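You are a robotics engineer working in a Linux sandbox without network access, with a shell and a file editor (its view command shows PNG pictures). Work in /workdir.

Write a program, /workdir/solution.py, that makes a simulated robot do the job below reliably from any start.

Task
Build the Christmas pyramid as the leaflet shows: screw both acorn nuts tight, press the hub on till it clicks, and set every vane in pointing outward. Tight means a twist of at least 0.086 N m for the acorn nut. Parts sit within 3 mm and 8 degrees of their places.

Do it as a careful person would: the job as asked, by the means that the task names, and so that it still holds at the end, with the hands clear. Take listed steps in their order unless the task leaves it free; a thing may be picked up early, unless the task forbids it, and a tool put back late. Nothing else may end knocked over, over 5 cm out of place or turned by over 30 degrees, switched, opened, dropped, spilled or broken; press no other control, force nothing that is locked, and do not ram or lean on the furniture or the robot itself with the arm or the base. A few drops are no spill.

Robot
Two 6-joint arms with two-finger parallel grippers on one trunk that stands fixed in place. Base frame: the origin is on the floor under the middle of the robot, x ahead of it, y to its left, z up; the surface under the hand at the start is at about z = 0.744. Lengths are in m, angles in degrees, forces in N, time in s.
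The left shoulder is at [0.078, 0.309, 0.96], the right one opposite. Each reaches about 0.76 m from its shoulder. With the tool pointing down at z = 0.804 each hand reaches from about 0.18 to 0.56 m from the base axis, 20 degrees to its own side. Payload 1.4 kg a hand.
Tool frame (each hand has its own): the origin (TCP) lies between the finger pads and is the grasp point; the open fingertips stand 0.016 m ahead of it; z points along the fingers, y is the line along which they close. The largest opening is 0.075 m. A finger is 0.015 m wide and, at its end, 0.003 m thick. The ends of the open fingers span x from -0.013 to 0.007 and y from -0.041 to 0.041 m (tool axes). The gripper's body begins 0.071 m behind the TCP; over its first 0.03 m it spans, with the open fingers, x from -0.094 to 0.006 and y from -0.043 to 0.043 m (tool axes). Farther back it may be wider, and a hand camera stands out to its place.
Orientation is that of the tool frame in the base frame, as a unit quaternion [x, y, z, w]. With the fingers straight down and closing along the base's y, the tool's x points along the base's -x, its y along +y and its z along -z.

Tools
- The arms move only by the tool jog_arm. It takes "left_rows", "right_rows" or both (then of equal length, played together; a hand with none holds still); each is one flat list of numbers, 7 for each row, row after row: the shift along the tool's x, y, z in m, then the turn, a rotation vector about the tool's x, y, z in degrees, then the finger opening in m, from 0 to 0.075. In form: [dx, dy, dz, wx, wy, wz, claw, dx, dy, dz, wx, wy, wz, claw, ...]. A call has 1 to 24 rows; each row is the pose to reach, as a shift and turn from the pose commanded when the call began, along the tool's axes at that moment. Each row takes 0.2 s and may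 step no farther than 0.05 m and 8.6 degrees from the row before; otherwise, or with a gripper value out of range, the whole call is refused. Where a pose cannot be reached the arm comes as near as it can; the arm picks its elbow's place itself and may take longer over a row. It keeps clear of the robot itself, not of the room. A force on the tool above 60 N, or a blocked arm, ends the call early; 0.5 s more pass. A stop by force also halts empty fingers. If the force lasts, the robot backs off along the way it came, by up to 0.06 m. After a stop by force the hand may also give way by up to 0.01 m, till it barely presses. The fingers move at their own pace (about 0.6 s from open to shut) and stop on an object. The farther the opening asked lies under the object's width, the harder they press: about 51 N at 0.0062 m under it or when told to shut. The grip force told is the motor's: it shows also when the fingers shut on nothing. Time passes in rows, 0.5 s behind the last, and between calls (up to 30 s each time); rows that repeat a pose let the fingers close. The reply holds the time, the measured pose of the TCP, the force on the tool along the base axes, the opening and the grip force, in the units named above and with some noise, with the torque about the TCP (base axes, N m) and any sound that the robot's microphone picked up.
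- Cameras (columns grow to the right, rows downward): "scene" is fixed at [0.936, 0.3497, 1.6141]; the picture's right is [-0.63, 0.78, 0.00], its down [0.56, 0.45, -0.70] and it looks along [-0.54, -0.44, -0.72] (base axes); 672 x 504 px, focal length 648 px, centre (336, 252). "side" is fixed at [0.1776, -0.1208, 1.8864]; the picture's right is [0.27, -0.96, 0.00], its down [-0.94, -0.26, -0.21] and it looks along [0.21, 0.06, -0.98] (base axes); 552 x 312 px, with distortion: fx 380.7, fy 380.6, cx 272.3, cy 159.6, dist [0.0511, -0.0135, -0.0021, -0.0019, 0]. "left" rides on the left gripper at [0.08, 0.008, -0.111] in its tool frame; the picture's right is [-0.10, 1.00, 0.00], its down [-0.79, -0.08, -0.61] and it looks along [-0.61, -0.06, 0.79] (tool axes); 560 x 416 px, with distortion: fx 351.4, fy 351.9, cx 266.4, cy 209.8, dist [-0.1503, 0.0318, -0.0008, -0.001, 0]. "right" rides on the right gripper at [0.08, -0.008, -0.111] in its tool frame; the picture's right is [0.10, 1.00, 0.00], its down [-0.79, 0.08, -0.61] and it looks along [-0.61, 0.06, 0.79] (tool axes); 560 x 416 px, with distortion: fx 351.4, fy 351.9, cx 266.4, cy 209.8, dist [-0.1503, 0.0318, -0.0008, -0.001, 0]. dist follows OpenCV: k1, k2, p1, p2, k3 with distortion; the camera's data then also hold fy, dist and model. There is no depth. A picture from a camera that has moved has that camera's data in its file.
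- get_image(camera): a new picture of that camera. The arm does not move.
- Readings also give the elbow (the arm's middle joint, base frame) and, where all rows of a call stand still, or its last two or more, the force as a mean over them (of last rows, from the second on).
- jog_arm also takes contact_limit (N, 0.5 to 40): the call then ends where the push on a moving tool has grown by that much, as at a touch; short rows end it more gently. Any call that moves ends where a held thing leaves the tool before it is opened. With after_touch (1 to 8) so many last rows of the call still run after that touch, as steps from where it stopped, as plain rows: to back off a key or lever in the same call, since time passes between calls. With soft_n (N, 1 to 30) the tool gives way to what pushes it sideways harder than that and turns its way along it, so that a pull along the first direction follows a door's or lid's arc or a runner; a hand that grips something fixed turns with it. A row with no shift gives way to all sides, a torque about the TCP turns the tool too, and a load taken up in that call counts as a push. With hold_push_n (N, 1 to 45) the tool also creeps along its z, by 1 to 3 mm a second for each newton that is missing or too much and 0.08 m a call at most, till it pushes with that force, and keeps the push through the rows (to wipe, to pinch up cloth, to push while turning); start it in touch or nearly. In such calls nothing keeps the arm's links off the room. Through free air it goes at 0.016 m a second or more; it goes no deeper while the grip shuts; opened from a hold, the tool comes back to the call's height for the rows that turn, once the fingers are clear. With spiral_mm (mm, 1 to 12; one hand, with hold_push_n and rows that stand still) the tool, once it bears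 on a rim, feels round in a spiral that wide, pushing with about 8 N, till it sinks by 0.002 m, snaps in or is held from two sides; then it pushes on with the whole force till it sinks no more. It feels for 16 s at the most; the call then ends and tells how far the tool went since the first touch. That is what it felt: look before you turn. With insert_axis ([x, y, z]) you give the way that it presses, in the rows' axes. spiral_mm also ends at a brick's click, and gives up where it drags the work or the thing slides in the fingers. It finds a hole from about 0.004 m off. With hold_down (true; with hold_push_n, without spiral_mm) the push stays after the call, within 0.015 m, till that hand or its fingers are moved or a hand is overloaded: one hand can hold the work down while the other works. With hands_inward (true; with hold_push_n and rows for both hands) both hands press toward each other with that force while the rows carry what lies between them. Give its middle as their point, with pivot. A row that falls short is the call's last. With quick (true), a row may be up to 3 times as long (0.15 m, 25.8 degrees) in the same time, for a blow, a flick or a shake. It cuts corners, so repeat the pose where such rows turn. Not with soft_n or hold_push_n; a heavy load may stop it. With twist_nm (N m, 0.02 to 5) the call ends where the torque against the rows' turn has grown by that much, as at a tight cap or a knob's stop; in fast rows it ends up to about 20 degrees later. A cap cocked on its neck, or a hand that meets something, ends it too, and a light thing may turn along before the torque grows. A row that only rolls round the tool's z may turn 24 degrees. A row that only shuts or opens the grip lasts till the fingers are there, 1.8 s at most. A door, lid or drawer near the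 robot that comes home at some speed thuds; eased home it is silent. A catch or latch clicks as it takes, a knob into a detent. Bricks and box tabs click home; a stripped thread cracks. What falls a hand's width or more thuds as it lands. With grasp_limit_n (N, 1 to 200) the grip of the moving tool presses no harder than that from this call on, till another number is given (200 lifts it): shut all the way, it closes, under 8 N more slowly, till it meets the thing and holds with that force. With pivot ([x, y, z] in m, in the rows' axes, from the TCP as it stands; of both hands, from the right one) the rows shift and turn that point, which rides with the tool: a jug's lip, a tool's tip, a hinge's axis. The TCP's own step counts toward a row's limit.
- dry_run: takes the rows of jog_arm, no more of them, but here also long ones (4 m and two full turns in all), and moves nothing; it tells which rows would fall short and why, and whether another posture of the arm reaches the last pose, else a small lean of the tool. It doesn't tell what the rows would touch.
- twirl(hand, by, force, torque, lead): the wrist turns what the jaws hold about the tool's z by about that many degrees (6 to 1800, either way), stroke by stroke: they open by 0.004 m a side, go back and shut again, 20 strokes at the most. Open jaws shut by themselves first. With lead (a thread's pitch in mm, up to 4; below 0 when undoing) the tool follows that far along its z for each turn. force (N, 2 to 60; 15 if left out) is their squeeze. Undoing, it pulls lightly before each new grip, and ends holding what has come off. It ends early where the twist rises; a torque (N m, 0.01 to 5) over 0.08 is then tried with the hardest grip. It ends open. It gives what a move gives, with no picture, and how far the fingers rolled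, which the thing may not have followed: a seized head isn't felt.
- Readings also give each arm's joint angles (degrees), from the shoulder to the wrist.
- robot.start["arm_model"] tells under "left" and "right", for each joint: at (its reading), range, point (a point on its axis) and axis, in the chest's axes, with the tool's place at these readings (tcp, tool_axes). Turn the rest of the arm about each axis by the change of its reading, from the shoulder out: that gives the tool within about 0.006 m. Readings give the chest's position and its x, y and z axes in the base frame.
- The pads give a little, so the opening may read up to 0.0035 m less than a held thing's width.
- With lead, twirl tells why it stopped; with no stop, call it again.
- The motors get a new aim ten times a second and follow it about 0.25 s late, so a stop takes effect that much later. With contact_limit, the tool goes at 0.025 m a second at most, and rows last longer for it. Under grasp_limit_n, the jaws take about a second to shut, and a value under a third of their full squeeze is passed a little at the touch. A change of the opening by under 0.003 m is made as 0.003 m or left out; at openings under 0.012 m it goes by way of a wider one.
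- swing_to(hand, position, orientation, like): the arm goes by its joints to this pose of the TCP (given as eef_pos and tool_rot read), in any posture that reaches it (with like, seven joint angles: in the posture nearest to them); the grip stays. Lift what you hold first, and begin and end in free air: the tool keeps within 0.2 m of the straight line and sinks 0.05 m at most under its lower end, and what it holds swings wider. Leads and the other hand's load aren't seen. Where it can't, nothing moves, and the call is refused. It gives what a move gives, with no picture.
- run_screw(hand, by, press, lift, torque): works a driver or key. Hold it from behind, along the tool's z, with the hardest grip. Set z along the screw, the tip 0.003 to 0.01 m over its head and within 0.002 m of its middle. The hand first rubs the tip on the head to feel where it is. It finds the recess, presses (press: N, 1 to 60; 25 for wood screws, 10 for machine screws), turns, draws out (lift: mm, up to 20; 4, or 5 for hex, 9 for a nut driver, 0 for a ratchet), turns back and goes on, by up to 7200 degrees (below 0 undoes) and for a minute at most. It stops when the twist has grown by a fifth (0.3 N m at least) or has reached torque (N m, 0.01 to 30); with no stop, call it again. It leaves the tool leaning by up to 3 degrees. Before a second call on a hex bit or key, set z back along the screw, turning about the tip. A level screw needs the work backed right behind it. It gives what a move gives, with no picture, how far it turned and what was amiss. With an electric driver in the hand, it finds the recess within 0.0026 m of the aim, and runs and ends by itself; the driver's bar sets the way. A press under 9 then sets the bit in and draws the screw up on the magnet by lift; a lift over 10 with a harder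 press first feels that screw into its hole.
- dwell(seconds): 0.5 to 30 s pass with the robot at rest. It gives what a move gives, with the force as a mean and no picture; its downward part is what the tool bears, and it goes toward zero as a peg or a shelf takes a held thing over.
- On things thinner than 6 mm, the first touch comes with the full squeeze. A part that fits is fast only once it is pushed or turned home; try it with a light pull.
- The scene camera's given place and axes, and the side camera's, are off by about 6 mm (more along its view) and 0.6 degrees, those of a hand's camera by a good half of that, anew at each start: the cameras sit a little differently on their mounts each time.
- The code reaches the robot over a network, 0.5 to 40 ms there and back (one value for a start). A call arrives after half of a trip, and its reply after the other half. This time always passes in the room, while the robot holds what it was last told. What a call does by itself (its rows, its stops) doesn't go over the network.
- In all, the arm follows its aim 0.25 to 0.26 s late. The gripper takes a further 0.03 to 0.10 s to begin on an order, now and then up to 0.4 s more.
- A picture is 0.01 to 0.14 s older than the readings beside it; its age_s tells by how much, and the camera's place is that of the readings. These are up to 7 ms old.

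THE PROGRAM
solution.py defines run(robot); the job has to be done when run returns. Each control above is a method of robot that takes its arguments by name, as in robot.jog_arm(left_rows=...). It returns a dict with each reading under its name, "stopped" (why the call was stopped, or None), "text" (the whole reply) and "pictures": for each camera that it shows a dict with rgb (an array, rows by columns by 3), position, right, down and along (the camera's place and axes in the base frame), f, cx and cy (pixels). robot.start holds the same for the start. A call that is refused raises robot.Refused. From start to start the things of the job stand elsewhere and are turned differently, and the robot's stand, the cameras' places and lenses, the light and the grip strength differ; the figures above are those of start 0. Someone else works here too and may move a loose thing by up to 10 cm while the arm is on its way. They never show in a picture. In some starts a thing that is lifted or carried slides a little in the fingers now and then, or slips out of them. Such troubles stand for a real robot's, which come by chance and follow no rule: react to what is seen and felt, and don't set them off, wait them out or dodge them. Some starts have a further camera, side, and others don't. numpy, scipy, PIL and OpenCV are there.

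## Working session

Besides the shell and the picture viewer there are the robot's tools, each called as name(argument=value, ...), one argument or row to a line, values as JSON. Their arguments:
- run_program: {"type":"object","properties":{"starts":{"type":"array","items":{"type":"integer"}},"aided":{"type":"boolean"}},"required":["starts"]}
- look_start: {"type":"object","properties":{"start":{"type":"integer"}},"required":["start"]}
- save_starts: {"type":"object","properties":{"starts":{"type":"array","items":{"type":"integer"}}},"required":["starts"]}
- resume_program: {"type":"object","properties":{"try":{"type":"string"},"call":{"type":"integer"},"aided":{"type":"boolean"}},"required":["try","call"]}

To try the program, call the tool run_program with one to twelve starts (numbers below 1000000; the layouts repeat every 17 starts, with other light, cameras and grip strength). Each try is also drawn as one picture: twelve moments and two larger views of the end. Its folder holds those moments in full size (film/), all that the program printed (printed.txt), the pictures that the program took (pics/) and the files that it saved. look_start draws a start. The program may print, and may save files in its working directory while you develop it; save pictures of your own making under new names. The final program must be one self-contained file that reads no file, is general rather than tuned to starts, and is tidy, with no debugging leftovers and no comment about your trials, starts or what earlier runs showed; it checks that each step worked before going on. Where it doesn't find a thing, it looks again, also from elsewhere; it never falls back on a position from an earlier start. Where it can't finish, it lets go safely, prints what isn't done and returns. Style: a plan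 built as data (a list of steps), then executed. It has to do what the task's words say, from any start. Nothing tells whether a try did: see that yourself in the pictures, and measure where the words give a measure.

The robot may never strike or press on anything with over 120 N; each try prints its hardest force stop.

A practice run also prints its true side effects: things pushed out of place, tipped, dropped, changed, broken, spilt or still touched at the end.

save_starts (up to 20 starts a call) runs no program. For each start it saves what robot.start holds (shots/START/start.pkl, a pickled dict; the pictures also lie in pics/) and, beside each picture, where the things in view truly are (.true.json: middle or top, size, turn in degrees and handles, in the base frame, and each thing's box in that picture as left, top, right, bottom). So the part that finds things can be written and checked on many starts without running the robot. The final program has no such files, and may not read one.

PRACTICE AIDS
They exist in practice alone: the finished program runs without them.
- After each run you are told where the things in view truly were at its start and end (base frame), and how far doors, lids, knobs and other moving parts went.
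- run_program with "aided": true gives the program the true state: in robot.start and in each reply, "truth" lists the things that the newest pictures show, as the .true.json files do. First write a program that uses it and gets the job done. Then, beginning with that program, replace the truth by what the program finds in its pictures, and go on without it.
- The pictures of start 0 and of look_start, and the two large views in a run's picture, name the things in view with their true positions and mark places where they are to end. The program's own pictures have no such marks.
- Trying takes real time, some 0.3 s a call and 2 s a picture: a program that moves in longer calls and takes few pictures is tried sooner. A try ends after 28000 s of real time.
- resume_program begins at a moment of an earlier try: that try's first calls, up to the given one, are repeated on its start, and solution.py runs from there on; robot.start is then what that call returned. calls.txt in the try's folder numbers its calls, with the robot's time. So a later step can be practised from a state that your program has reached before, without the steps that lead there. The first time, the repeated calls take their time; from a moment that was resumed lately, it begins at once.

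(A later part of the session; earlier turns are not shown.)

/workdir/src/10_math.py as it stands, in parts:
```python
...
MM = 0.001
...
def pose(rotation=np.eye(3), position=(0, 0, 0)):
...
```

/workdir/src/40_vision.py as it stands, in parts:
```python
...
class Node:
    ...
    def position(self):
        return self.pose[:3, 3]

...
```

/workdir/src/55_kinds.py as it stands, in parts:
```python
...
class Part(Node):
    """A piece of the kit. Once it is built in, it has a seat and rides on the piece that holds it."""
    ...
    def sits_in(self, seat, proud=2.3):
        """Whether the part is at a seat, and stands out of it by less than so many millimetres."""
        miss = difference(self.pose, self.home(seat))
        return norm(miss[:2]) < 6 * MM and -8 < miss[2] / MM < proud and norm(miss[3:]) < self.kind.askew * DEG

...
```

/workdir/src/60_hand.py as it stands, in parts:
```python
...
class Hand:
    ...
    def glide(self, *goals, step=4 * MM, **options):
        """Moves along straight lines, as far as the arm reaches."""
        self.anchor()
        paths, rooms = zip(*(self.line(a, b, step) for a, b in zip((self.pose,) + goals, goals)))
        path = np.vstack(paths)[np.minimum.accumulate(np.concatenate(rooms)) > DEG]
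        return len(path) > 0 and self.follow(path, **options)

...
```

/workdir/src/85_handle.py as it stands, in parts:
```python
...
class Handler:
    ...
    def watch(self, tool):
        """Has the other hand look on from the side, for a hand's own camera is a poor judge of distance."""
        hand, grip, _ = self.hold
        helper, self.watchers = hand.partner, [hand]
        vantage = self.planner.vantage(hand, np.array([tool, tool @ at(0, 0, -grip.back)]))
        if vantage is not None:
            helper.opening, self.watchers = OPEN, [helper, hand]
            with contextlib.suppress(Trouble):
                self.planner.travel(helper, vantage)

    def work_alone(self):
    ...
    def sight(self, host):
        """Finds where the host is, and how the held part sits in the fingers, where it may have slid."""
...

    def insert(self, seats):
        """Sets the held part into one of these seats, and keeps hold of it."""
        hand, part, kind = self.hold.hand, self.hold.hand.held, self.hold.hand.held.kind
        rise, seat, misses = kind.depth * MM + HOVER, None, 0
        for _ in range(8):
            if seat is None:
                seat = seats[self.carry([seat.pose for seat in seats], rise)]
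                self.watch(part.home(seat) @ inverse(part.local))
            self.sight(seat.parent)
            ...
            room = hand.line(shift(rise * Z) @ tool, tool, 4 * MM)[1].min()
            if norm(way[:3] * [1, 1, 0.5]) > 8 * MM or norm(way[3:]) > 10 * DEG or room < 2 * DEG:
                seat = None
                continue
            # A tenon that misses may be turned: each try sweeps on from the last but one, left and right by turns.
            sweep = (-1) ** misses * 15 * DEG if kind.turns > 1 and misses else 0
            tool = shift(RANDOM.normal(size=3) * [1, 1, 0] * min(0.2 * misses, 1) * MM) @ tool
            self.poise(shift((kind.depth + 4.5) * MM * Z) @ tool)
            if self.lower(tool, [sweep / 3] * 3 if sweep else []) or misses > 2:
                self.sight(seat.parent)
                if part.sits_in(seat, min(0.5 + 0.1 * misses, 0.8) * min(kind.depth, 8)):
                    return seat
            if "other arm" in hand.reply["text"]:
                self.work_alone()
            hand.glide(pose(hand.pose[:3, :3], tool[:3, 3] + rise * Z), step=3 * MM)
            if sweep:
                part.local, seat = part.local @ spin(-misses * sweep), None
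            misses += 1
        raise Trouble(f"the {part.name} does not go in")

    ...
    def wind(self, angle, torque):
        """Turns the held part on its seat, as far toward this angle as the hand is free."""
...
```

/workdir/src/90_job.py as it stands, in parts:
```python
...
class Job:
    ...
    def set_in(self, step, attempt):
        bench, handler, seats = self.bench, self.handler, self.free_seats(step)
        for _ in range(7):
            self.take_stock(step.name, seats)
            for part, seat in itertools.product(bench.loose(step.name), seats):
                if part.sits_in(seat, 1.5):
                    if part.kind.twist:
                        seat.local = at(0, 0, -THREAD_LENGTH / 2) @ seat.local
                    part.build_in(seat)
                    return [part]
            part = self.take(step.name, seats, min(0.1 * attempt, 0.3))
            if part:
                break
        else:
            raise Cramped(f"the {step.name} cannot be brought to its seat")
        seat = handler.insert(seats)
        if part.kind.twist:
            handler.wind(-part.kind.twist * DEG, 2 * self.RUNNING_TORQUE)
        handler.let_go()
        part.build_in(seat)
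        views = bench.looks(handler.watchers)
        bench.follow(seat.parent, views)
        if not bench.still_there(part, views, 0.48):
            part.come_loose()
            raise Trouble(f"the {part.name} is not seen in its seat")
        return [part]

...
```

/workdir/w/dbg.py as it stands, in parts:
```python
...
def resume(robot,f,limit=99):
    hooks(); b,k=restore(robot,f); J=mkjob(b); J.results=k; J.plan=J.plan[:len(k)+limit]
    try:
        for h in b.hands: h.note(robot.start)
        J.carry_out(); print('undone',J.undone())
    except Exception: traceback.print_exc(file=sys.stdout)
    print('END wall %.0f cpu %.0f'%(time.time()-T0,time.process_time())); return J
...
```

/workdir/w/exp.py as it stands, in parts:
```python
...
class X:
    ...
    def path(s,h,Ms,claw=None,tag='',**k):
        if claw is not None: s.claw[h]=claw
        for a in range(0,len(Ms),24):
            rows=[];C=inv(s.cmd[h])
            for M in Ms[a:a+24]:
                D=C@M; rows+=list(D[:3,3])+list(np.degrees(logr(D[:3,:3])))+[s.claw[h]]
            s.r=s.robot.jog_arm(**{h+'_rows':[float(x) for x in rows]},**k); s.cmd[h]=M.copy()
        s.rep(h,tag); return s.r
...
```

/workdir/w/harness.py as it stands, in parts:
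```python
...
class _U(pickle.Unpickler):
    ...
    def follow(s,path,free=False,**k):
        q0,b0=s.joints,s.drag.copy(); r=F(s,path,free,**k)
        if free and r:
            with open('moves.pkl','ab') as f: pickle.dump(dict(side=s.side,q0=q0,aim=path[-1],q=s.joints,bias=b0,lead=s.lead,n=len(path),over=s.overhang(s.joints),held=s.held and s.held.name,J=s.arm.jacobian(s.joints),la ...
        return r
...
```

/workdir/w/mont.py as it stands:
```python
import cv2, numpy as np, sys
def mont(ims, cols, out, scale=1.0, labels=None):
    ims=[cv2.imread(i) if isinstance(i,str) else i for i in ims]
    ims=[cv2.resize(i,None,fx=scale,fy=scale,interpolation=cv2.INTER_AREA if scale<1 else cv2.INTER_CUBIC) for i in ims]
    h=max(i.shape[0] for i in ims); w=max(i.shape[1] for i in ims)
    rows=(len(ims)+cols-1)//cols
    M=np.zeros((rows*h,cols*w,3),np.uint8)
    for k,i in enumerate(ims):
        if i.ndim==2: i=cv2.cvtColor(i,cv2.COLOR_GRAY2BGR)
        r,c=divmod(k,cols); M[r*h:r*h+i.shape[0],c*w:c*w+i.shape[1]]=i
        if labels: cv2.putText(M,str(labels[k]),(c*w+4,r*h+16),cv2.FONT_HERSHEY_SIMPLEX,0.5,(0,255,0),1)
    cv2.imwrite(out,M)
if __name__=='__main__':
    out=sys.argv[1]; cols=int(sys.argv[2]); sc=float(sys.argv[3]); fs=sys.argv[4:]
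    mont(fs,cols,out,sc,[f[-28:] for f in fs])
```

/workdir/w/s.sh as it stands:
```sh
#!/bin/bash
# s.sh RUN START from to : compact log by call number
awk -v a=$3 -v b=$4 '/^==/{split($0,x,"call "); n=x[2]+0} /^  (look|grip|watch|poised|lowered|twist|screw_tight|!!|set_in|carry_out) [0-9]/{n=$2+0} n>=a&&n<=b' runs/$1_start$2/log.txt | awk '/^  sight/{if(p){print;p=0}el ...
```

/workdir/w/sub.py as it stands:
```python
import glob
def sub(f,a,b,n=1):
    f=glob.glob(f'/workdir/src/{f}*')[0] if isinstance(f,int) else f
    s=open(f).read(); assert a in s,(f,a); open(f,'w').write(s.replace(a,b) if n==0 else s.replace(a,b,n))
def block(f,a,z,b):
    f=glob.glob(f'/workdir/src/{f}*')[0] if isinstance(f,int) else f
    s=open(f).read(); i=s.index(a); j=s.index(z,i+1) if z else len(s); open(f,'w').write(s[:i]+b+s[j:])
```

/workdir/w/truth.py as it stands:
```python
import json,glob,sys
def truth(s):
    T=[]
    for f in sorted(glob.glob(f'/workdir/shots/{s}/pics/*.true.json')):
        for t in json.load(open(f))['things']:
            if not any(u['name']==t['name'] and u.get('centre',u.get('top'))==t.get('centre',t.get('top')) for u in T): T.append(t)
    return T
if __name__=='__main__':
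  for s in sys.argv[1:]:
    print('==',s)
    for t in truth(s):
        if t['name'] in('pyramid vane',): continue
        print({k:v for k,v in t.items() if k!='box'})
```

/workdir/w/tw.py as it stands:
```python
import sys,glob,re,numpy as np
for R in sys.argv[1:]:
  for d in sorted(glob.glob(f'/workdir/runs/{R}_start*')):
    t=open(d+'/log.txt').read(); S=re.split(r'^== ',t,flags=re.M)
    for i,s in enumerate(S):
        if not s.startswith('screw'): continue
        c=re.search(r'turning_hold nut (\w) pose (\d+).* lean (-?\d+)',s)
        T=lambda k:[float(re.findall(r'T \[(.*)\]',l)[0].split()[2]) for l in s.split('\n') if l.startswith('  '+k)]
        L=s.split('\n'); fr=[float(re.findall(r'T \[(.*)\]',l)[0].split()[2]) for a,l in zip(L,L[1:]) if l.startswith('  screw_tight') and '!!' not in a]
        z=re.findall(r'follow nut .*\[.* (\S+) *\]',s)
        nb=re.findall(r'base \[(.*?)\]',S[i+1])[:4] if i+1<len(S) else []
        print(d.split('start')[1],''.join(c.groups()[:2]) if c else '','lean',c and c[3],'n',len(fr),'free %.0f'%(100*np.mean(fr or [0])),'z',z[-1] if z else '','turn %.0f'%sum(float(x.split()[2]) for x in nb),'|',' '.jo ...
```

```bash
cd /workdir; cat > w/e132.py <<'EOF'
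from sub import *
sub(85,'''    def insert(self, seats):''','''    def lift_off(self, seat, place):
        """Lifts the held part for another try. Tells whether it came: a nut stays if the thread has caught it."""
        hand, down = self.hold.hand, self.hold.hand.joints
        hand.glide(pose(hand.pose[:3, :3], place), step=3 * MM)
        if hand.held.kind.twist:
            self.sight(seat.parent)
            if hand.held.sits_in(seat, 4.5):
                hand.follow(np.linspace(hand.joints, down, 6)[1:])
                self.sight(seat.parent)
                return False
        return True

    def insert(self, seats):''')
sub(85,"if sweep else []) or misses > 2:","if sweep else []) or misses > 2 or kind.twist:")
sub(85,'''            hand.glide(pose(hand.pose[:3, :3], tool[:3, 3] + rise * Z), step=3 * MM)
''','''            if not self.lift_off(seat, tool[:3, 3] + rise * Z):
                return seat
''')
sub(90,'''            handler.wind(-part.kind.twist * DEG, 2 * self.RUNNING_TORQUE)
''','''            with contextlib.suppress(Trouble):
                handler.wind(-part.kind.twist * DEG, 2 * self.RUNNING_TORQUE)
''')
EOF
cd w; python e132.py; cd ..; cat > solution.py <<'EOF'
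import sys; sys.path.insert(0,'/workdir/w')
import dbg
from harness import *
def run(robot):
    S=Part.sits_in; n=[0]
    def si(p,seat,*a):
        if sys._getframe(2).f_code.co_name=='insert' and not n[0]: n[0]=1; print('FORCED NOT'); return False
        return S(p,seat,*a)
    Part.sits_in=si
    dbg.resume(robot,'055_start159/ck_509.pkl',2)
EOF
```

```text
(no output)
```

resume_program(
  try="055_start159",
  call=509,
)

```text
start 159: the program ran to its end; ended at 1574 s after 262 calls; force stops 0; side effects: none; picture: runs/057_start159/film.png
truly, at the start (base frame, m): carousel with spindle middle [0.622, 0.17, 0.835], turned -66.0 degrees; turned angel middle [0.6, 0.419, 0.754], turned 172.0 degrees; turned spruce middle [0.5, 0.375, 0.781], turned 133.0 degrees; turned pillar middle [0.653, 0.267, 0.83], turned -96.0 degrees; turned pillar middle [0.66, 0.326, 0.83], turned -96.0 degrees; cross beam middle [0.372, -0.004, 0.77], turned -96.0 degrees; pyramid vane middle [0.561, -0.206, 0.782], turned -6.0 degrees; pyramid vane middle [0.552, -0.285, 0.782], turned -6.0 degrees; pyramid vane middle [0.543, -0.365, 0.782], turned -6.0 degrees; pyramid vane middle [0.412, -0.189, 0.782], turned -6.0 degrees; pyramid vane middle [0.403, -0.269, 0.782], turned -6.0 degrees; pyramid vane middle [0.394, -0.348, 0.782], turned -6.0 degrees; wax tea light middle [0.377, 0.13, 0.765], turned 150.0 degrees; wax tea light middle [0.42, 0.212, 0.765], turned -96.0 degrees; wax tea light middle [0.428, 0.282, 0.765], turned -96.0 degrees; wax tea light middle [0.54, 0.314, 0.765], turned -150.0 degrees
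truly, at the end (base frame, m): carousel with spindle middle [0.53, -0.022, 0.856], turned -60.0 degrees; turned angel middle [0.557, -0.006, 0.805], turned 47.0 degrees; turned spruce middle [0.503, -0.037, 0.805], turned -139.0 degrees; turned pillar middle [0.522, -0.095, 0.834], turned -100.0 degrees; turned pillar middle [0.539, 0.052, 0.834], turned -99.0 degrees; cross beam middle [0.53, -0.021, 0.892], turned -97.0 degrees; pyramid vane middle [0.561, -0.206, 0.782], turned -6.0 degrees; pyramid vane middle [0.552, -0.286, 0.782], turned -6.0 degrees; pyramid vane middle [0.543, -0.365, 0.782], turned -6.0 degrees; pyramid vane middle [0.412, -0.189, 0.782], turned -6.0 degrees; pyramid vane middle [0.403, -0.269, 0.782], turned -6.0 degrees; pyramid vane middle [0.394, -0.348, 0.782], turned -6.0 degrees; wax tea light middle [0.59, -0.08, 0.777], turned 124.0 degrees; wax tea light middle [0.601, 0.022, 0.777], turned 155.0 degrees; wax tea light middle [0.46, -0.065, 0.777], turned -86.0 degrees; wax tea light middle [0.471, 0.037, 0.777], turned 163.0 degrees
```

```bash
cd /workdir; X="twist\|screw_tight" W=130 bash w/s.sh 057 159 525 560 | head -60; tail -3 runs/057_start159/log.txt; python w/tw.py 057
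```

```text
 grip 525 [-1.1 -2.2 -1.2 0 -0.1 0] w 21.8
 watch 530 2 angle 57 dist 308
 look 531 r q 0.81 [0.3 0.3 -0.2 0 -0.1 0] base [0.2 0 -0.4] 
 look 532 l q 0.82 [0 -0.7 -0.2 0.1 0.1 0.2] base [-0.6 -0.6 -0.1] 
 follow pillar [-0.2 0 -0.1 0.1 -0.2 0] [-0.2 -74. 5.9]
 sight nut q 0.87 59 [-1.1 0.1 1.9 0.2 -1. -0.3] 0.83/19 0.88/40
 poised 537 [0.5 -0.5 2.4 -0.1 -0.1 0]
 lowered 539 True [-0.5 0.2 -0.3 -0.2 0 -0.1] w 21.8
 look 540 r q 0.81 [-0.1 -0.1 -0.2 0 0 0] base [0.7 0.5 0.1] 
 look 541 l q 0.81 [0.7 0.6 1. 0 -0.2 0.2] base [-0.3 -0.4 -0.2] 
 follow pillar [-0.1 0 0 -0.1 0.2 0] [-0.3 -74. 6.]
 sight nut q 0.88 53 [-0.4 0 0.3 -0.1 -1.4 0.3] 0.84/13 0.88/40
FORCED NOT
 SITS NOT [0.1 0.2 0.8 -0.3 -1.3 0]
 look 543 r q 0.72 [0.4 -0.2 -0.5 0 0 0] base [0 0.4 0.1] 
 look 544 l q 0.72 [0.2 -0.4 -1.4 -0.1 -0.1 0] base [1.1 -1. 2.5] 
 follow pillar [-0.2 -0.4 0.4 -0.5 -0.3 0] [-0.4 -74.4 6.3]
 sight nut q 0.71 56 [-3.4 -0.5 4. 0.7 -8.8 -0.7] 0.44/23 0.86/33
 sits [-4.5 1.3 3.7 0.4 -1.8 0]
 look 546 r q 0.79 [0.4 -0.3 0.2 0 0 0.1] base [-0.8 0.6 -1.3] 
 look 547 l q 0.81 [-0.2 0.1 0.2 0.1 0.2 0] base [-0.6 -0.3 -0.8] 
 follow pillar [0 0.4 -0.4 0.1 -0.1 0] [-0.5 -73.9 5.9]
 sight nut q 0.90 56 [0.4 0 -0.7 0.1 -0.1 -0.1] 0.87/15 0.90/41
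 wind 549 j6 -34.3 w 21.8
 look 552 l q 0.77 [1. 0.2 0.9 -0.1 0.1 -0.3] base [0.5 -0.8 -0.4] 
 follow pillar [0.3 -0.1 0.2 0.3 0 0] [-0.1 -74. 6.1]
 still_there nut q 0.85 70 [-0.1 0.6 0.3 -0.3 -0.3 0]
== screw tight nut attempt 0 call 552 t 1209
 choose turning_hold nut R pose 8 grip 0 yaw 90 lean 35 cost 6.5
 look 557 r q 0.82 [-0.9 0.9 1.5 0 -0.1 0.2] base [-0.5 0.3 -0.1] 
 follow nut [0.3 0.2 -0.2 0 0 0] [0.5 -0.1 139.6]
 jaws 560 w 22.1
 grip 560 [-0.3 0.5 -1.4 0 0 0.1] w 22.1
  twist 767 j6 -38.3 w 21.7 g 31.9 F [-1.4 -0.2  0. ] T [ 0.03 -0.05  0.04]
undone []
END wall 1011 cpu 19
159 R8 lean 35 n 16 free 3 z 134. turn 0 | 5 5 4 2 -1 3 6 4 4 2 3 5 5 5 5 6 2 4 2 4 2 -1 2 -1 80
```

```bash
cd /workdir; cat w/tw.py; grep "twist" runs/057_start159/log.txt | tail -30 | cut -c1-120
```

```text
import sys,glob,re,numpy as np
for R in sys.argv[1:]:
  for d in sorted(glob.glob(f'/workdir/runs/{R}_start*')):
    t=open(d+'/log.txt').read(); S=re.split(r'^== ',t,flags=re.M)
    for i,s in enumerate(S):
        if not s.startswith('screw'): continue
        c=re.search(r'turning_hold nut (\w) pose (\d+).* lean (-?\d+)',s)
        T=lambda k:[float(re.findall(r'T \[(.*)\]',l)[0].split()[2]) for l in s.split('\n') if l.startswith('  '+k)]
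        L=s.split('\n'); fr=[float(re.findall(r'T \[(.*)\]',l)[0].split()[2]) for a,l in zip(L,L[1:]) if l.startswith('  screw_tight') and '!!' not in a]
        z=re.findall(r'follow nut .*\[.* (\S+) *\]',s)
        nb=re.findall(r'base \[(.*?)\]',S[i+1])[:4] if i+1<len(S) else []
        print(d.split('start')[1],''.join(c.groups()[:2]) if c else '','lean',c and c[3],'n',len(fr),'free %.0f'%(100*np.mean(fr or [0])),'z',z[-1] if z else '','turn %.0f'%sum(float(x.split()[2]) for x in nb),'|',' '.join('%.0f'%(100*x) for x in T('twist')[:24]),len(T('twist')))
  twist 721 j6 -50.2 w 21.8 g 31.6 F [-1.  -0.1  4.3] T [0.01 0.   0.03]
  twist 722 j6 -47.9 w 21.8 g 31.1 F [2.3 0.8 7. ] T [0.   0.03 0.03]
  twist 723 j6 -46.1 w 21.8 g 31.6 F [1.7 0.3 5.3] T [-0.01  0.01  0.01]
  twist 724 j6 -43.9 w 21.8 g 31.8 F [ 1.6 -0.7  5.4] T [0.   0.02 0.01]
  twist 725 j6 -41.7 w 21.8 g 31.0 F [ 1.2 -0.6  6. ] T [-0.02  0.03  0.01]
  twist 726 j6 -39.6 w 21.8 g 31.7 F [2.2 0.5 5.5] T [0.01 0.02 0.03]
  twist 727 j6 -37.8 w 21.8 g 31.5 F [ 0.2 -0.2  3.8] T [ 0.01 -0.07  0.03]
  twist 728 j6 -35.6 w 21.8 g 31.3 F [ 2.1 -0.4  6.7] T [0.05 0.03 0.03]
  twist 729 j6 -33.5 w 21.8 g 32.1 F [1.7 0.9 6. ] T [-0.02  0.01  0.02]
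  twist 730 j6 -31.6 w 21.8 g 31.2 F [ 1.4 -0.9  4.8] T [0.01 0.06 0.03]
  twist 731 j6 -29.6 w 21.8 g 31.5 F [ 0.6 -0.2  5.3] T [-0.05  0.01  0.02]
  twist 732 j6 -27.7 w 21.8 g 32.3 F [ 0.6 -1.2  5.1] T [-0.01  0.03  0.07]
  twist 733 j6 -26.1 w 21.8 g 30.8 F [-0.1 -1.1  6. ] T [0.02 0.01 0.05]
  twist 734 j6 -23.9 w 21.8 g 31.4 F [ 0.4 -0.5  4.7] T [-0.01  0.03  0.04]
  twist 735 j6 -22.2 w 21.8 g 30.9 F [ 0.8 -0.6  5.7] T [-0.03  0.04  0.03]
  twist 736 j6 -22.2 w 21.8 g 31.3 F [-2.5 -1.3  1.3] T [-0.02  0.04  0.  ]
  twist 754 j6 -63.4 w 21.7 g 31.8 F [ 3.8 -0.5  5. ] T [0.05 0.03 0.06]
  twist 755 j6 -61.8 w 21.7 g 31.9 F [1.8 0.7 5.4] T [0.01 0.03 0.1 ]
  twist 756 j6 -59.6 w 21.7 g 31.2 F [1.7 0.2 6.2] T [0.05 0.02 0.13]
  twist 757 j6 -57.5 w 21.7 g 31.9 F [2.6 0.2 5.8] T [0.06 0.08 0.16]
  twist 758 j6 -55.0 w 21.7 g 31.4 F [2.7 0.3 8.5] T [0.04 0.07 0.14]
  twist 759 j6 -52.7 w 21.7 g 31.5 F [ 3.3 -0.7  7.9] T [0.01 0.   0.15]
  twist 760 j6 -50.9 w 21.7 g 31.3 F [0.6 0.3 8.6] T [0.06 0.   0.12]
  twist 761 j6 -48.7 w 21.7 g 31.4 F [ 2.2 -0.3  8.7] T [ 0.07 -0.02  0.15]
  twist 762 j6 -46.7 w 21.7 g 31.6 F [ 1.1  0.2 10.4] T [0.05 0.05 0.13]
  twist 763 j6 -44.5 w 21.7 g 31.6 F [ 2.5  0.8 11.5] T [ 0.01 -0.01  0.14]
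  twist 764 j6 -42.5 w 21.7 g 31.3 F [-1.2 -0.8 11.3] T [ 0.13 -0.03  0.21]
  twist 765 j6 -40.7 w 21.7 g 31.4 F [ 1.   0.4 13.7] T [0.07 0.02 0.14]
  twist 766 j6 -38.3 w 21.7 g 30.9 F [ 1.6 -0.3 15.4] T [0.04 0.   0.16]
  twist 767 j6 -38.3 w 21.7 g 31.9 F [-1.4 -0.2  0. ] T [ 0.03 -0.05  0.04]
```

```bash
cd /workdir; cat > w/e133.py <<'EOF'
from sub import *
sub(85,"if hand.held.sits_in(seat, 4.5):","if hand.held.position[2] - seat.position[2] < 7 * MM:")
EOF
cd w; python e133.py; cd ..; cat src/10_math.py src/20_shapes.py src/30_arm.py
```

```text
"""Builds the Christmas pyramid as its leaflet shows.

The plan is a list of steps (see make_plan) that Job works through. The kit and its parts are known by their shapes
alone: where they are comes from fitting those shapes to the edges in the cameras' pictures. Since the arms are soft
and their readings are off, each hand learns where it truly is from the same pictures. Every step is checked by sight,
touch or sound; a part that has moved, slipped or fallen is looked for and taken up again.
"""

import contextlib
import functools
import itertools
import re
from collections import Counter, namedtuple
from dataclasses import dataclass

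import cv2
import numpy as np
from scipy.linalg import block_diag
from scipy.ndimage import maximum_filter
from scipy.sparse.csgraph import dijkstra
from scipy.spatial import ConvexHull
from scipy.spatial.transform import Rotation

MM = 0.001
DEG = np.pi / 180
HANDS = ("left", "right")
X, Y, Z = np.eye(3)
RANDOM = np.random.default_rng(0)


# ---------------------------------------------------------------------------
# Poses: 4 x 4 matrices. Most helpers also take stacks of them.
# ---------------------------------------------------------------------------

def norm(v):
    return np.sqrt(np.sum(np.square(v), axis=-1))


def unit(v):
    v = np.asarray(v, float)
    return v / np.maximum(norm(v), 1e-12)[..., None]


def rot(vector):
    """Rotation matrix of a rotation vector."""
    return Rotation.from_rotvec(np.asarray(vector, float)).as_matrix()


def rotvec(matrix):
    return Rotation.from_matrix(matrix).as_rotvec()


def pose(rotation=np.eye(3), position=(0, 0, 0)):
    rotation, position = np.asarray(rotation), np.asarray(position)
    result = np.zeros(np.broadcast_shapes(rotation.shape[:-2], position.shape[:-1]) + (4, 4))
    result[..., :3, :3] = rotation
    result[..., :3, 3] = position
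    result[..., 3, 3] = 1
    return result


def shift(vector):
    return pose(position=vector)


def at(*millimetres):
    return shift(np.array(millimetres) * MM)


def spin(angle):
    """Pose turned about z."""
    return pose(rot(np.multiply.outer(angle, Z)))


def swung(m, centre, angle):
    """m turned about the upright line through centre."""
    return shift(centre) @ spin(angle) @ shift(-centre) @ m


def tilted(tilts):
    """A tilt about x and y, in degrees."""
    return pose(rot(np.r_[tilts, 0] * DEG))


def inverse(m):
    back = np.swapaxes(m[..., :3, :3], -1, -2)
    return pose(back, -(back @ m[..., :3, 3:])[..., 0])


def apply(m, points):
    points = np.asarray(points, float)
    origin = m[..., :3, 3] if points.ndim == 1 else m[..., None, :3, 3]
    return points @ np.swapaxes(m[..., :3, :3], -1, -2) + origin


def nudged(m, twist):
    """m shifted by twist[:3] and turned about its own origin by twist[3:]."""
    return pose(rot(twist[..., 3:]) @ m[..., :3, :3], m[..., :3, 3] + twist[..., :3])


def difference(a, b):
    """The twist that nudges b onto a."""
    turn = rotvec(a[..., :3, :3] @ np.swapaxes(b[..., :3, :3], -1, -2))
    return np.concatenate([a[..., :3, 3] - b[..., :3, 3], turn], axis=-1)


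def angle_between(a, b):
    return np.arccos(np.clip(np.sum(unit(a) * unit(b), axis=-1), -1, 1))


def heading(v):
    return np.arctan2(v[..., 1], v[..., 0])


def wrapped(angle, period=2 * np.pi):
    return (angle + period / 2) % period - period / 2


def tilt_onto(a, b):
    """The smallest rotation that takes direction a to direction b."""
    axis = np.cross(a, b)
    return rot((unit(axis) if norm(axis) > 1e-9 else X) * angle_between(a, b))


def spread(position, turn):
    """Covariance of a twist from standard deviations in mm and degrees."""
    return np.diag(np.r_[np.broadcast_to(position, 3) * MM, np.broadcast_to(turn, 3) * DEG] ** 2)


def lever(offset):
    """Carries a twist over to an origin that lies at offset from its own."""
    result = np.eye(6)
    result[:3, 3:] = np.cross(np.eye(3), offset).T
    return result


# ---------------------------------------------------------------------------
# Solids. Each tells which edges a camera sees on it, which sight lines it
# blocks and how far points are from it. They are given in millimetres.
# ---------------------------------------------------------------------------

def points_along(starts, ends, step):
    """Evenly spaced points on segments, and the segment of each."""
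    counts = np.maximum(np.round(norm(ends - starts) / step).astype(int), 1)
    index = np.repeat(np.arange(len(counts)), counts)
    fraction = (np.arange(len(index)) - (np.cumsum(counts) - counts)[index] + 0.5) / counts[index]
    return starts[index] + (ends - starts)[index] * fraction[:, None], index


class Turned:
    """A solid of revolution about an upright axis.

    The profile runs from bottom to top in (radius, height) pairs; a third entry
    marks a ring that shows as a line even where it is not on the outline.
    """

    def __init__(self, profile, at=(0, 0)):
        self.at = np.r_[at, 0] * MM
        self.r, self.z = np.array([p[:2] for p in profile], float).T * MM
        self.ring = np.array([len(p) > 2 for p in profile])
        walls = unit(np.c_[np.diff(self.z), -np.diff(self.r)])
        self.normals = np.vstack([[0, -1], walls, [0, 1]])
        around = np.linspace(0, 2 * np.pi, 16, endpoint=False)
        self.corners = self.on_rings(np.repeat(np.arange(len(self.r)), 16), np.tile(around, len(self.r)))

    def on_rings(self, index, angle):
        return self.at + np.c_[self.r[index] * np.cos(angle), self.r[index] * np.sin(angle), self.z[index]]

    def edges(self, eye, step):
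        eye = eye - self.at
        reach, bearing = np.hypot(*eye[:2]), heading(eye)
        counts = np.where(self.r > 0.3 * MM, np.maximum(2 * np.pi * self.r / step, 8), 0).astype(int)
        index = np.repeat(np.arange(len(counts)), counts)
        angle = 2 * np.pi * (np.arange(len(index)) - (np.cumsum(counts) - counts)[index]) / counts[index]
        sight = np.c_[reach * np.cos(angle) - self.r[index], eye[2] - self.z[index]]
        below = np.sum(sight * self.normals[index], axis=1) > 0
        above = np.sum(sight * self.normals[index + 1], axis=1) > 0
        keep = (below != above) | (below & self.ring[index])
        angle = angle[keep] + bearing
        points = [self.on_rings(index[keep], angle)]
        tangents = [np.c_[-np.sin(angle), np.cos(angle), np.zeros(len(angle))]]
        out, up = self.normals[1:-1].T
        cosine = (out * self.r[:-1] - up * (eye[2] - self.z[:-1])) / np.maximum(out * reach, 1e-9)
        length = np.hypot(np.diff(self.r), np.diff(self.z))
        walls = np.flatnonzero((np.abs(cosine) < 1) & (length > 0.4 * step))
        for side in (-1, 1):
            angle = bearing + side * np.arccos(cosine[walls])
            starts, ends = self.on_rings(walls, angle), self.on_rings(walls + 1, angle)
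            line, index = points_along(starts, ends, step)
            points.append(line)
            tangents.append(unit(ends - starts)[index])
        return np.vstack(points), np.vstack(tangents)

    def blocks(self, eye, points, grow):
        eye, ray = eye - self.at, points - eye
        walls = np.flatnonzero(np.diff(self.z) > 1e-6)
        z0, z1 = self.z[walls], self.z[walls + 1]
        slope = (self.r[walls + 1] - self.r[walls]) / (z1 - z0)
        rise = np.where(np.abs(ray[:, 2:]) < 1e-9, 1e-9, ray[:, 2:])
        ta, tb = (z0 - eye[2]) / rise, (z1 - eye[2]) / rise
        t0 = np.maximum(np.minimum(ta, tb), 0)
        t1 = np.minimum(np.maximum(ta, tb), 1 - 0.5 * MM / norm(ray)[:, None])
        r0, dr = self.r[walls] + grow + slope * (eye[2] - z0), slope * rise
        a = np.sum(ray[:, :2] ** 2, axis=1)[:, None] - dr ** 2
        b = (ray[:, :2] @ eye[:2])[:, None] - r0 * dr
        c = eye[:2] @ eye[:2] - r0 ** 2
        nearest = np.clip(-b / np.maximum(a, 1e-12), t0, t1)
        inside = np.minimum.reduce([(a * t + 2 * b) * t + c for t in (t0, t1, nearest)]) < 0
        return np.any(inside & (t0 < t1), axis=1)

    def distance(self, points):
        points = points - self.at
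        height = points[:, 2]
        radial = norm(points[:, :2]) - np.interp(height, self.z, self.r)
        axial = np.maximum(self.z[0] - height, height - self.z[-1])
        direct = np.where((radial > 0) & (axial > 0), np.hypot(radial, axial), np.maximum(radial, axial))
        out = np.maximum(norm(points[:, :2])[:, None] - self.r, 0)
        return np.minimum(direct, np.hypot(out, height[:, None] - self.z).min(axis=1))


class Convex:
    """The convex hull of some corners."""

    def __init__(self, corners, crease=50):
        self.corners = np.asarray(corners, float) * MM
        hull = ConvexHull(self.corners)
        _, distinct = np.unique(np.round(hull.equations, 5) + 0.0, axis=0, return_index=True)
        self.planes = hull.equations[distinct]
        found = {}
        for face, neighbours in enumerate(hull.neighbors):
            for other in neighbours:
                pair = hull.equations[[face, other], :3]
                if pair[0] @ pair[1] < 0.9999:
                    found[tuple(np.intersect1d(hull.simplices[face], hull.simplices[other]))] = pair
        self.ends = self.corners[np.array(sorted(found))]
        self.faces = np.array([found[key] for key in sorted(found)])
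        self.sharp = angle_between(self.faces[:, 0], self.faces[:, 1]) > crease * DEG

    def edges(self, eye, step):
        facing = np.einsum("efk,ek->ef", self.faces, eye - self.ends[:, 0]) > 0
        ends = self.ends[(facing[:, 0] != facing[:, 1]) | (facing[:, 0] & self.sharp)]
        ends = ends[norm(ends[:, 1] - ends[:, 0]) > 0.7 * step]
        points, index = points_along(ends[:, 0], ends[:, 1], step)
        return points, unit(ends[:, 1] - ends[:, 0])[index]

    def blocks(self, eye, points, grow):
        ray = points - eye
        speed = ray @ self.planes[:, :3].T
        speed[np.abs(speed) < 1e-12] = 1e-12
        t = (grow - self.planes[:, :3] @ eye - self.planes[:, 3]) / speed
        enter = np.where(speed < 0, t, 0).max(axis=1)
        leave = np.minimum(np.where(speed > 0, t, 1).min(axis=1), 1 - 0.5 * MM / norm(ray))
        return np.maximum(enter, 0) < leave

    def distance(self, points):
        return (points @ self.planes[:, :3].T + self.planes[:, 3]).max(axis=1)


def box(xs, ys, zs):
    return Convex(list(itertools.product(xs, ys, zs)))


class Rim:
    """The mouth of a hole in a face that looks up (or down): round, or square with the given turn."""

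    def __init__(self, centre, radius, square=None, up=1):
        self.centre, self.radius, self.square, self.up = np.asarray(centre, float) * MM, radius * MM, square, up

    def edges(self, eye, step):
        if self.up * (eye[2] - self.centre[2]) < 0.12 * norm(eye - self.centre):
            return np.zeros((0, 3)), np.zeros((0, 3))
        if self.square is None:
            angle = np.linspace(0, 2 * np.pi, max(int(2 * np.pi * self.radius / step), 10), endpoint=False)
            out = np.c_[np.cos(angle), np.sin(angle), np.zeros(len(angle))]
            return self.centre + self.radius * out, np.cross(Z, out)
        angle = self.square + np.pi / 4 + np.arange(5) * np.pi / 2
        corners = self.centre + np.sqrt(2) * self.radius * np.c_[np.cos(angle), np.sin(angle), np.zeros(5)]
        points, index = points_along(corners[:-1], corners[1:], step)
        return points, unit(np.diff(corners, axis=0))[index]


class Line:
    """An edge that runs through the given corners."""

    def __init__(self, corners):
        self.corners = np.asarray(corners, float) * MM

    def edges(self, eye, step):
        points, index = points_along(self.corners[:-1], self.corners[1:], step)
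        return points, unit(np.diff(self.corners, axis=0))[index]


class Shape:
    """Solids and rims that make one rigid thing. Hidden solids block and collide but give no edges."""

    def __init__(self, solids, rims=(), hidden=()):
        self.drawn = list(solids) + list(rims)
        self.solids = list(solids) + list(hidden)
        self.corners = np.vstack([solid.corners for solid in self.solids])
        self.bounds = [(solid.corners.min(axis=0), solid.corners.max(axis=0)) for solid in self.solids]
        self.centre = (self.corners.min(axis=0) + self.corners.max(axis=0)) / 2
        self.radius = norm(self.corners - self.centre).max()

    def edges(self, eye, step):
        points, tangents = zip(*(item.edges(eye, step) for item in self.drawn))
        return np.vstack(points), np.vstack(tangents)

    def blocks(self, eye, points, grow):
        blocked = np.zeros(len(points), bool)
        rays = unit(points - eye)
        for solid, (low, high) in zip(self.solids, self.bounds):
            middle = (low + high) / 2 - eye
            near = middle @ middle - (rays @ middle) ** 2 < (norm(high - low) / 2 + abs(grow)) ** 2
            near &= ~blocked
            if near.any():
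                blocked[near] = solid.blocks(eye, points[near], grow)
        return blocked

    def distance(self, points, limit):
        """Distance of points from the shape, exact only below limit."""
        result = np.full(len(points), limit)
        for solid, (low, high) in zip(self.solids, self.bounds):
            near = np.flatnonzero(np.all((points > low - limit) & (points < high + limit), axis=1))
            if len(near):
                result[near] = np.minimum(result[near], solid.distance(points[near]))
        return result


# ---------------------------------------------------------------------------
# The arm: a turning foot, three joints in one plane, and a two-joint wrist.
# ---------------------------------------------------------------------------

class Arm:
    """Forward and inverse kinematics from robot.start["arm_model"]."""

    def __init__(self, start, side):
        model, self.side = start["arm_model"][side], side
        chest = pose(np.array(start["chest axes"]).T, start["chest position"])
        self.moving = [k for k, (low, high) in enumerate(model["range"]) if high > low]
        self.at = np.radians(model["at"])[self.moving]
        self.limits = np.radians(model["range"])[self.moving]
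        self.points = apply(chest, np.array(model["point"])[self.moving])
        self.axes = unit(np.array(model["axis"])[self.moving] @ chest[:3, :3].T)
        self.crosses = [np.cross(np.eye(3), axis) for axis in self.axes]
        self.tool = chest @ pose(Rotation.from_matrix(np.array(model["tool_axes"]).T).as_matrix(), model["tcp"])
        self.foot = self.points[0]
        wrist = self.points[5] + self.axes[5] * (self.axes[5] @ (self.points[4] - self.points[5]))
        self.wrist = apply(inverse(self.tool), wrist)
        outward = np.cross(self.axes[1], Z)
        self.bearing = heading(outward)
        chain = np.vstack([self.points[1:4], wrist]) - self.foot
        flat = chain @ outward + 1j * chain[:, 2]
        self.shoulder, self.links = flat[0], np.diff(flat)
        bulge = flat[1] + self.links[1] * 0.16 * np.exp(76j * DEG)
        self.bones = [(0, self.foot), (1, self.points[1]), (2, self.points[2]),
                      (2, self.foot + bulge.real * outward + bulge.imag * Z), (3, self.points[3]), (3, wrist),
                      (3, wrist + 0.072 * self.axes[4] * np.sign(self.axes[4] @ outward))]
        self.straight = self.at[2] + np.angle(self.links[1] / self.links[0])
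        self.limits[2, 0] = self.straight + 8 * DEG

    def frames(self, joints):
        """How each link has moved from the model's posture."""
        moved, result = np.eye(4), []
        for k in range(6):
            angle, cross = (joints[..., k] - self.at[k])[..., None, None], self.crosses[k]
            turn = np.eye(3) + np.sin(angle) * cross + (1 - np.cos(angle)) * (cross @ cross)
            moved = moved @ pose(turn, self.points[k] - turn @ self.points[k])
            result.append(moved)
        return result

    def forward(self, joints):
        return self.frames(joints)[-1] @ self.tool

    def skeleton(self, joints):
        """Foot, shoulder, elbow, both ends of the forearm, the wrist's centre and the motor that juts out from it."""
        frames = self.frames(joints)
        return np.stack([apply(frames[link], point) for link, point in self.bones], axis=-2)

    def stretch(self, joints):
        """How far the arm is stretched out ahead, from 0 to 1."""
        bend = np.sin((joints[..., 2] - self.straight) / 2)
        return np.clip(1 - bend / np.maximum(0.6 * np.cos(joints[..., 0]), 0.1), 0, 1)

    def jacobian(self, joints):
        frames = self.frames(joints)
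        axes = np.array([frame[:3, :3] @ axis for frame, axis in zip(frames, self.axes)])
        points = np.array([apply(frame, point) for frame, point in zip(frames, self.points)])
        return np.hstack([np.cross(axes, (frames[5] @ self.tool)[:3, 3] - points), axes]).T

    def solve(self, tools):
        """Joint angles for tool poses, and the angle left to the nearest limit (below 0: out of reach)."""
        wrist = apply(tools, self.wrist) - self.foot
        outward = unit(wrist * [1, 1, 0])
        across = np.cross(Z, outward)
        ahead = tools[..., :3, 2]
        last = np.sum(ahead * outward, axis=-1) + 1j * ahead[..., 2]
        last = last / np.maximum(np.abs(last), 1e-9) * abs(self.links[2])
        span = np.sum(wrist * outward, axis=-1) + 1j * wrist[..., 2] - last - self.shoulder
        upper, fore = np.abs(self.links[:2])
        cosine = (np.abs(span) ** 2 - upper ** 2 - fore ** 2) / (2 * upper * fore)
        bend = np.exp(-1j * np.arccos(np.clip(cosine, -1, 1)))
        first = span / (upper + fore * bend)
        pitch = [-np.angle(now / then) for now, then in zip((first, first * bend, last), self.links)]
        sway = np.arcsin(np.clip(np.sum(ahead * across, axis=-1), -1, 1)) - np.arcsin(self.tool[:3, 2] @ self.axes[1])
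        sway = sway * np.sign(np.cross(self.axes[4], self.tool[:3, 2]) @ self.axes[1])
        turn = wrapped(heading(outward) - self.bearing) * self.axes[0, 2]
        joints = self.at + np.stack([turn, pitch[0], pitch[1] - pitch[0], pitch[2] - pitch[1], sway, 0 * sway], axis=-1)
        rest = inverse(self.forward(joints)) @ tools
        roll = heading(rest[..., :3, 0]) * np.sign(self.axes[5] @ self.tool[:3, 2])
        joints[..., 5] = wrapped(joints[..., 5] + roll)
        room = np.minimum(joints - self.limits[:, 0], self.limits[:, 1] - joints).min(axis=-1)
        return joints, np.where(cosine > 1, np.minimum(room, 0) + 1 - cosine, room)

    def read(self, reply):
        """Joint angles, from their own coarse readings and the finer reading of the tool's place."""
        joints = np.radians(reply[self.side + "_joint angles"])[self.moving]
        tool = pose(Rotation.from_quat(reply[self.side + "_tool_rot"]).as_matrix(), reply[self.side + "_eef_pos"])
        slope = self.jacobian(joints)
        mixed = slope @ slope.T + spread(0.08, 0.07) / (0.035 * DEG) ** 2
        return joints + slope.T @ np.linalg.solve(mixed, difference(tool, self.forward(joints)))
```

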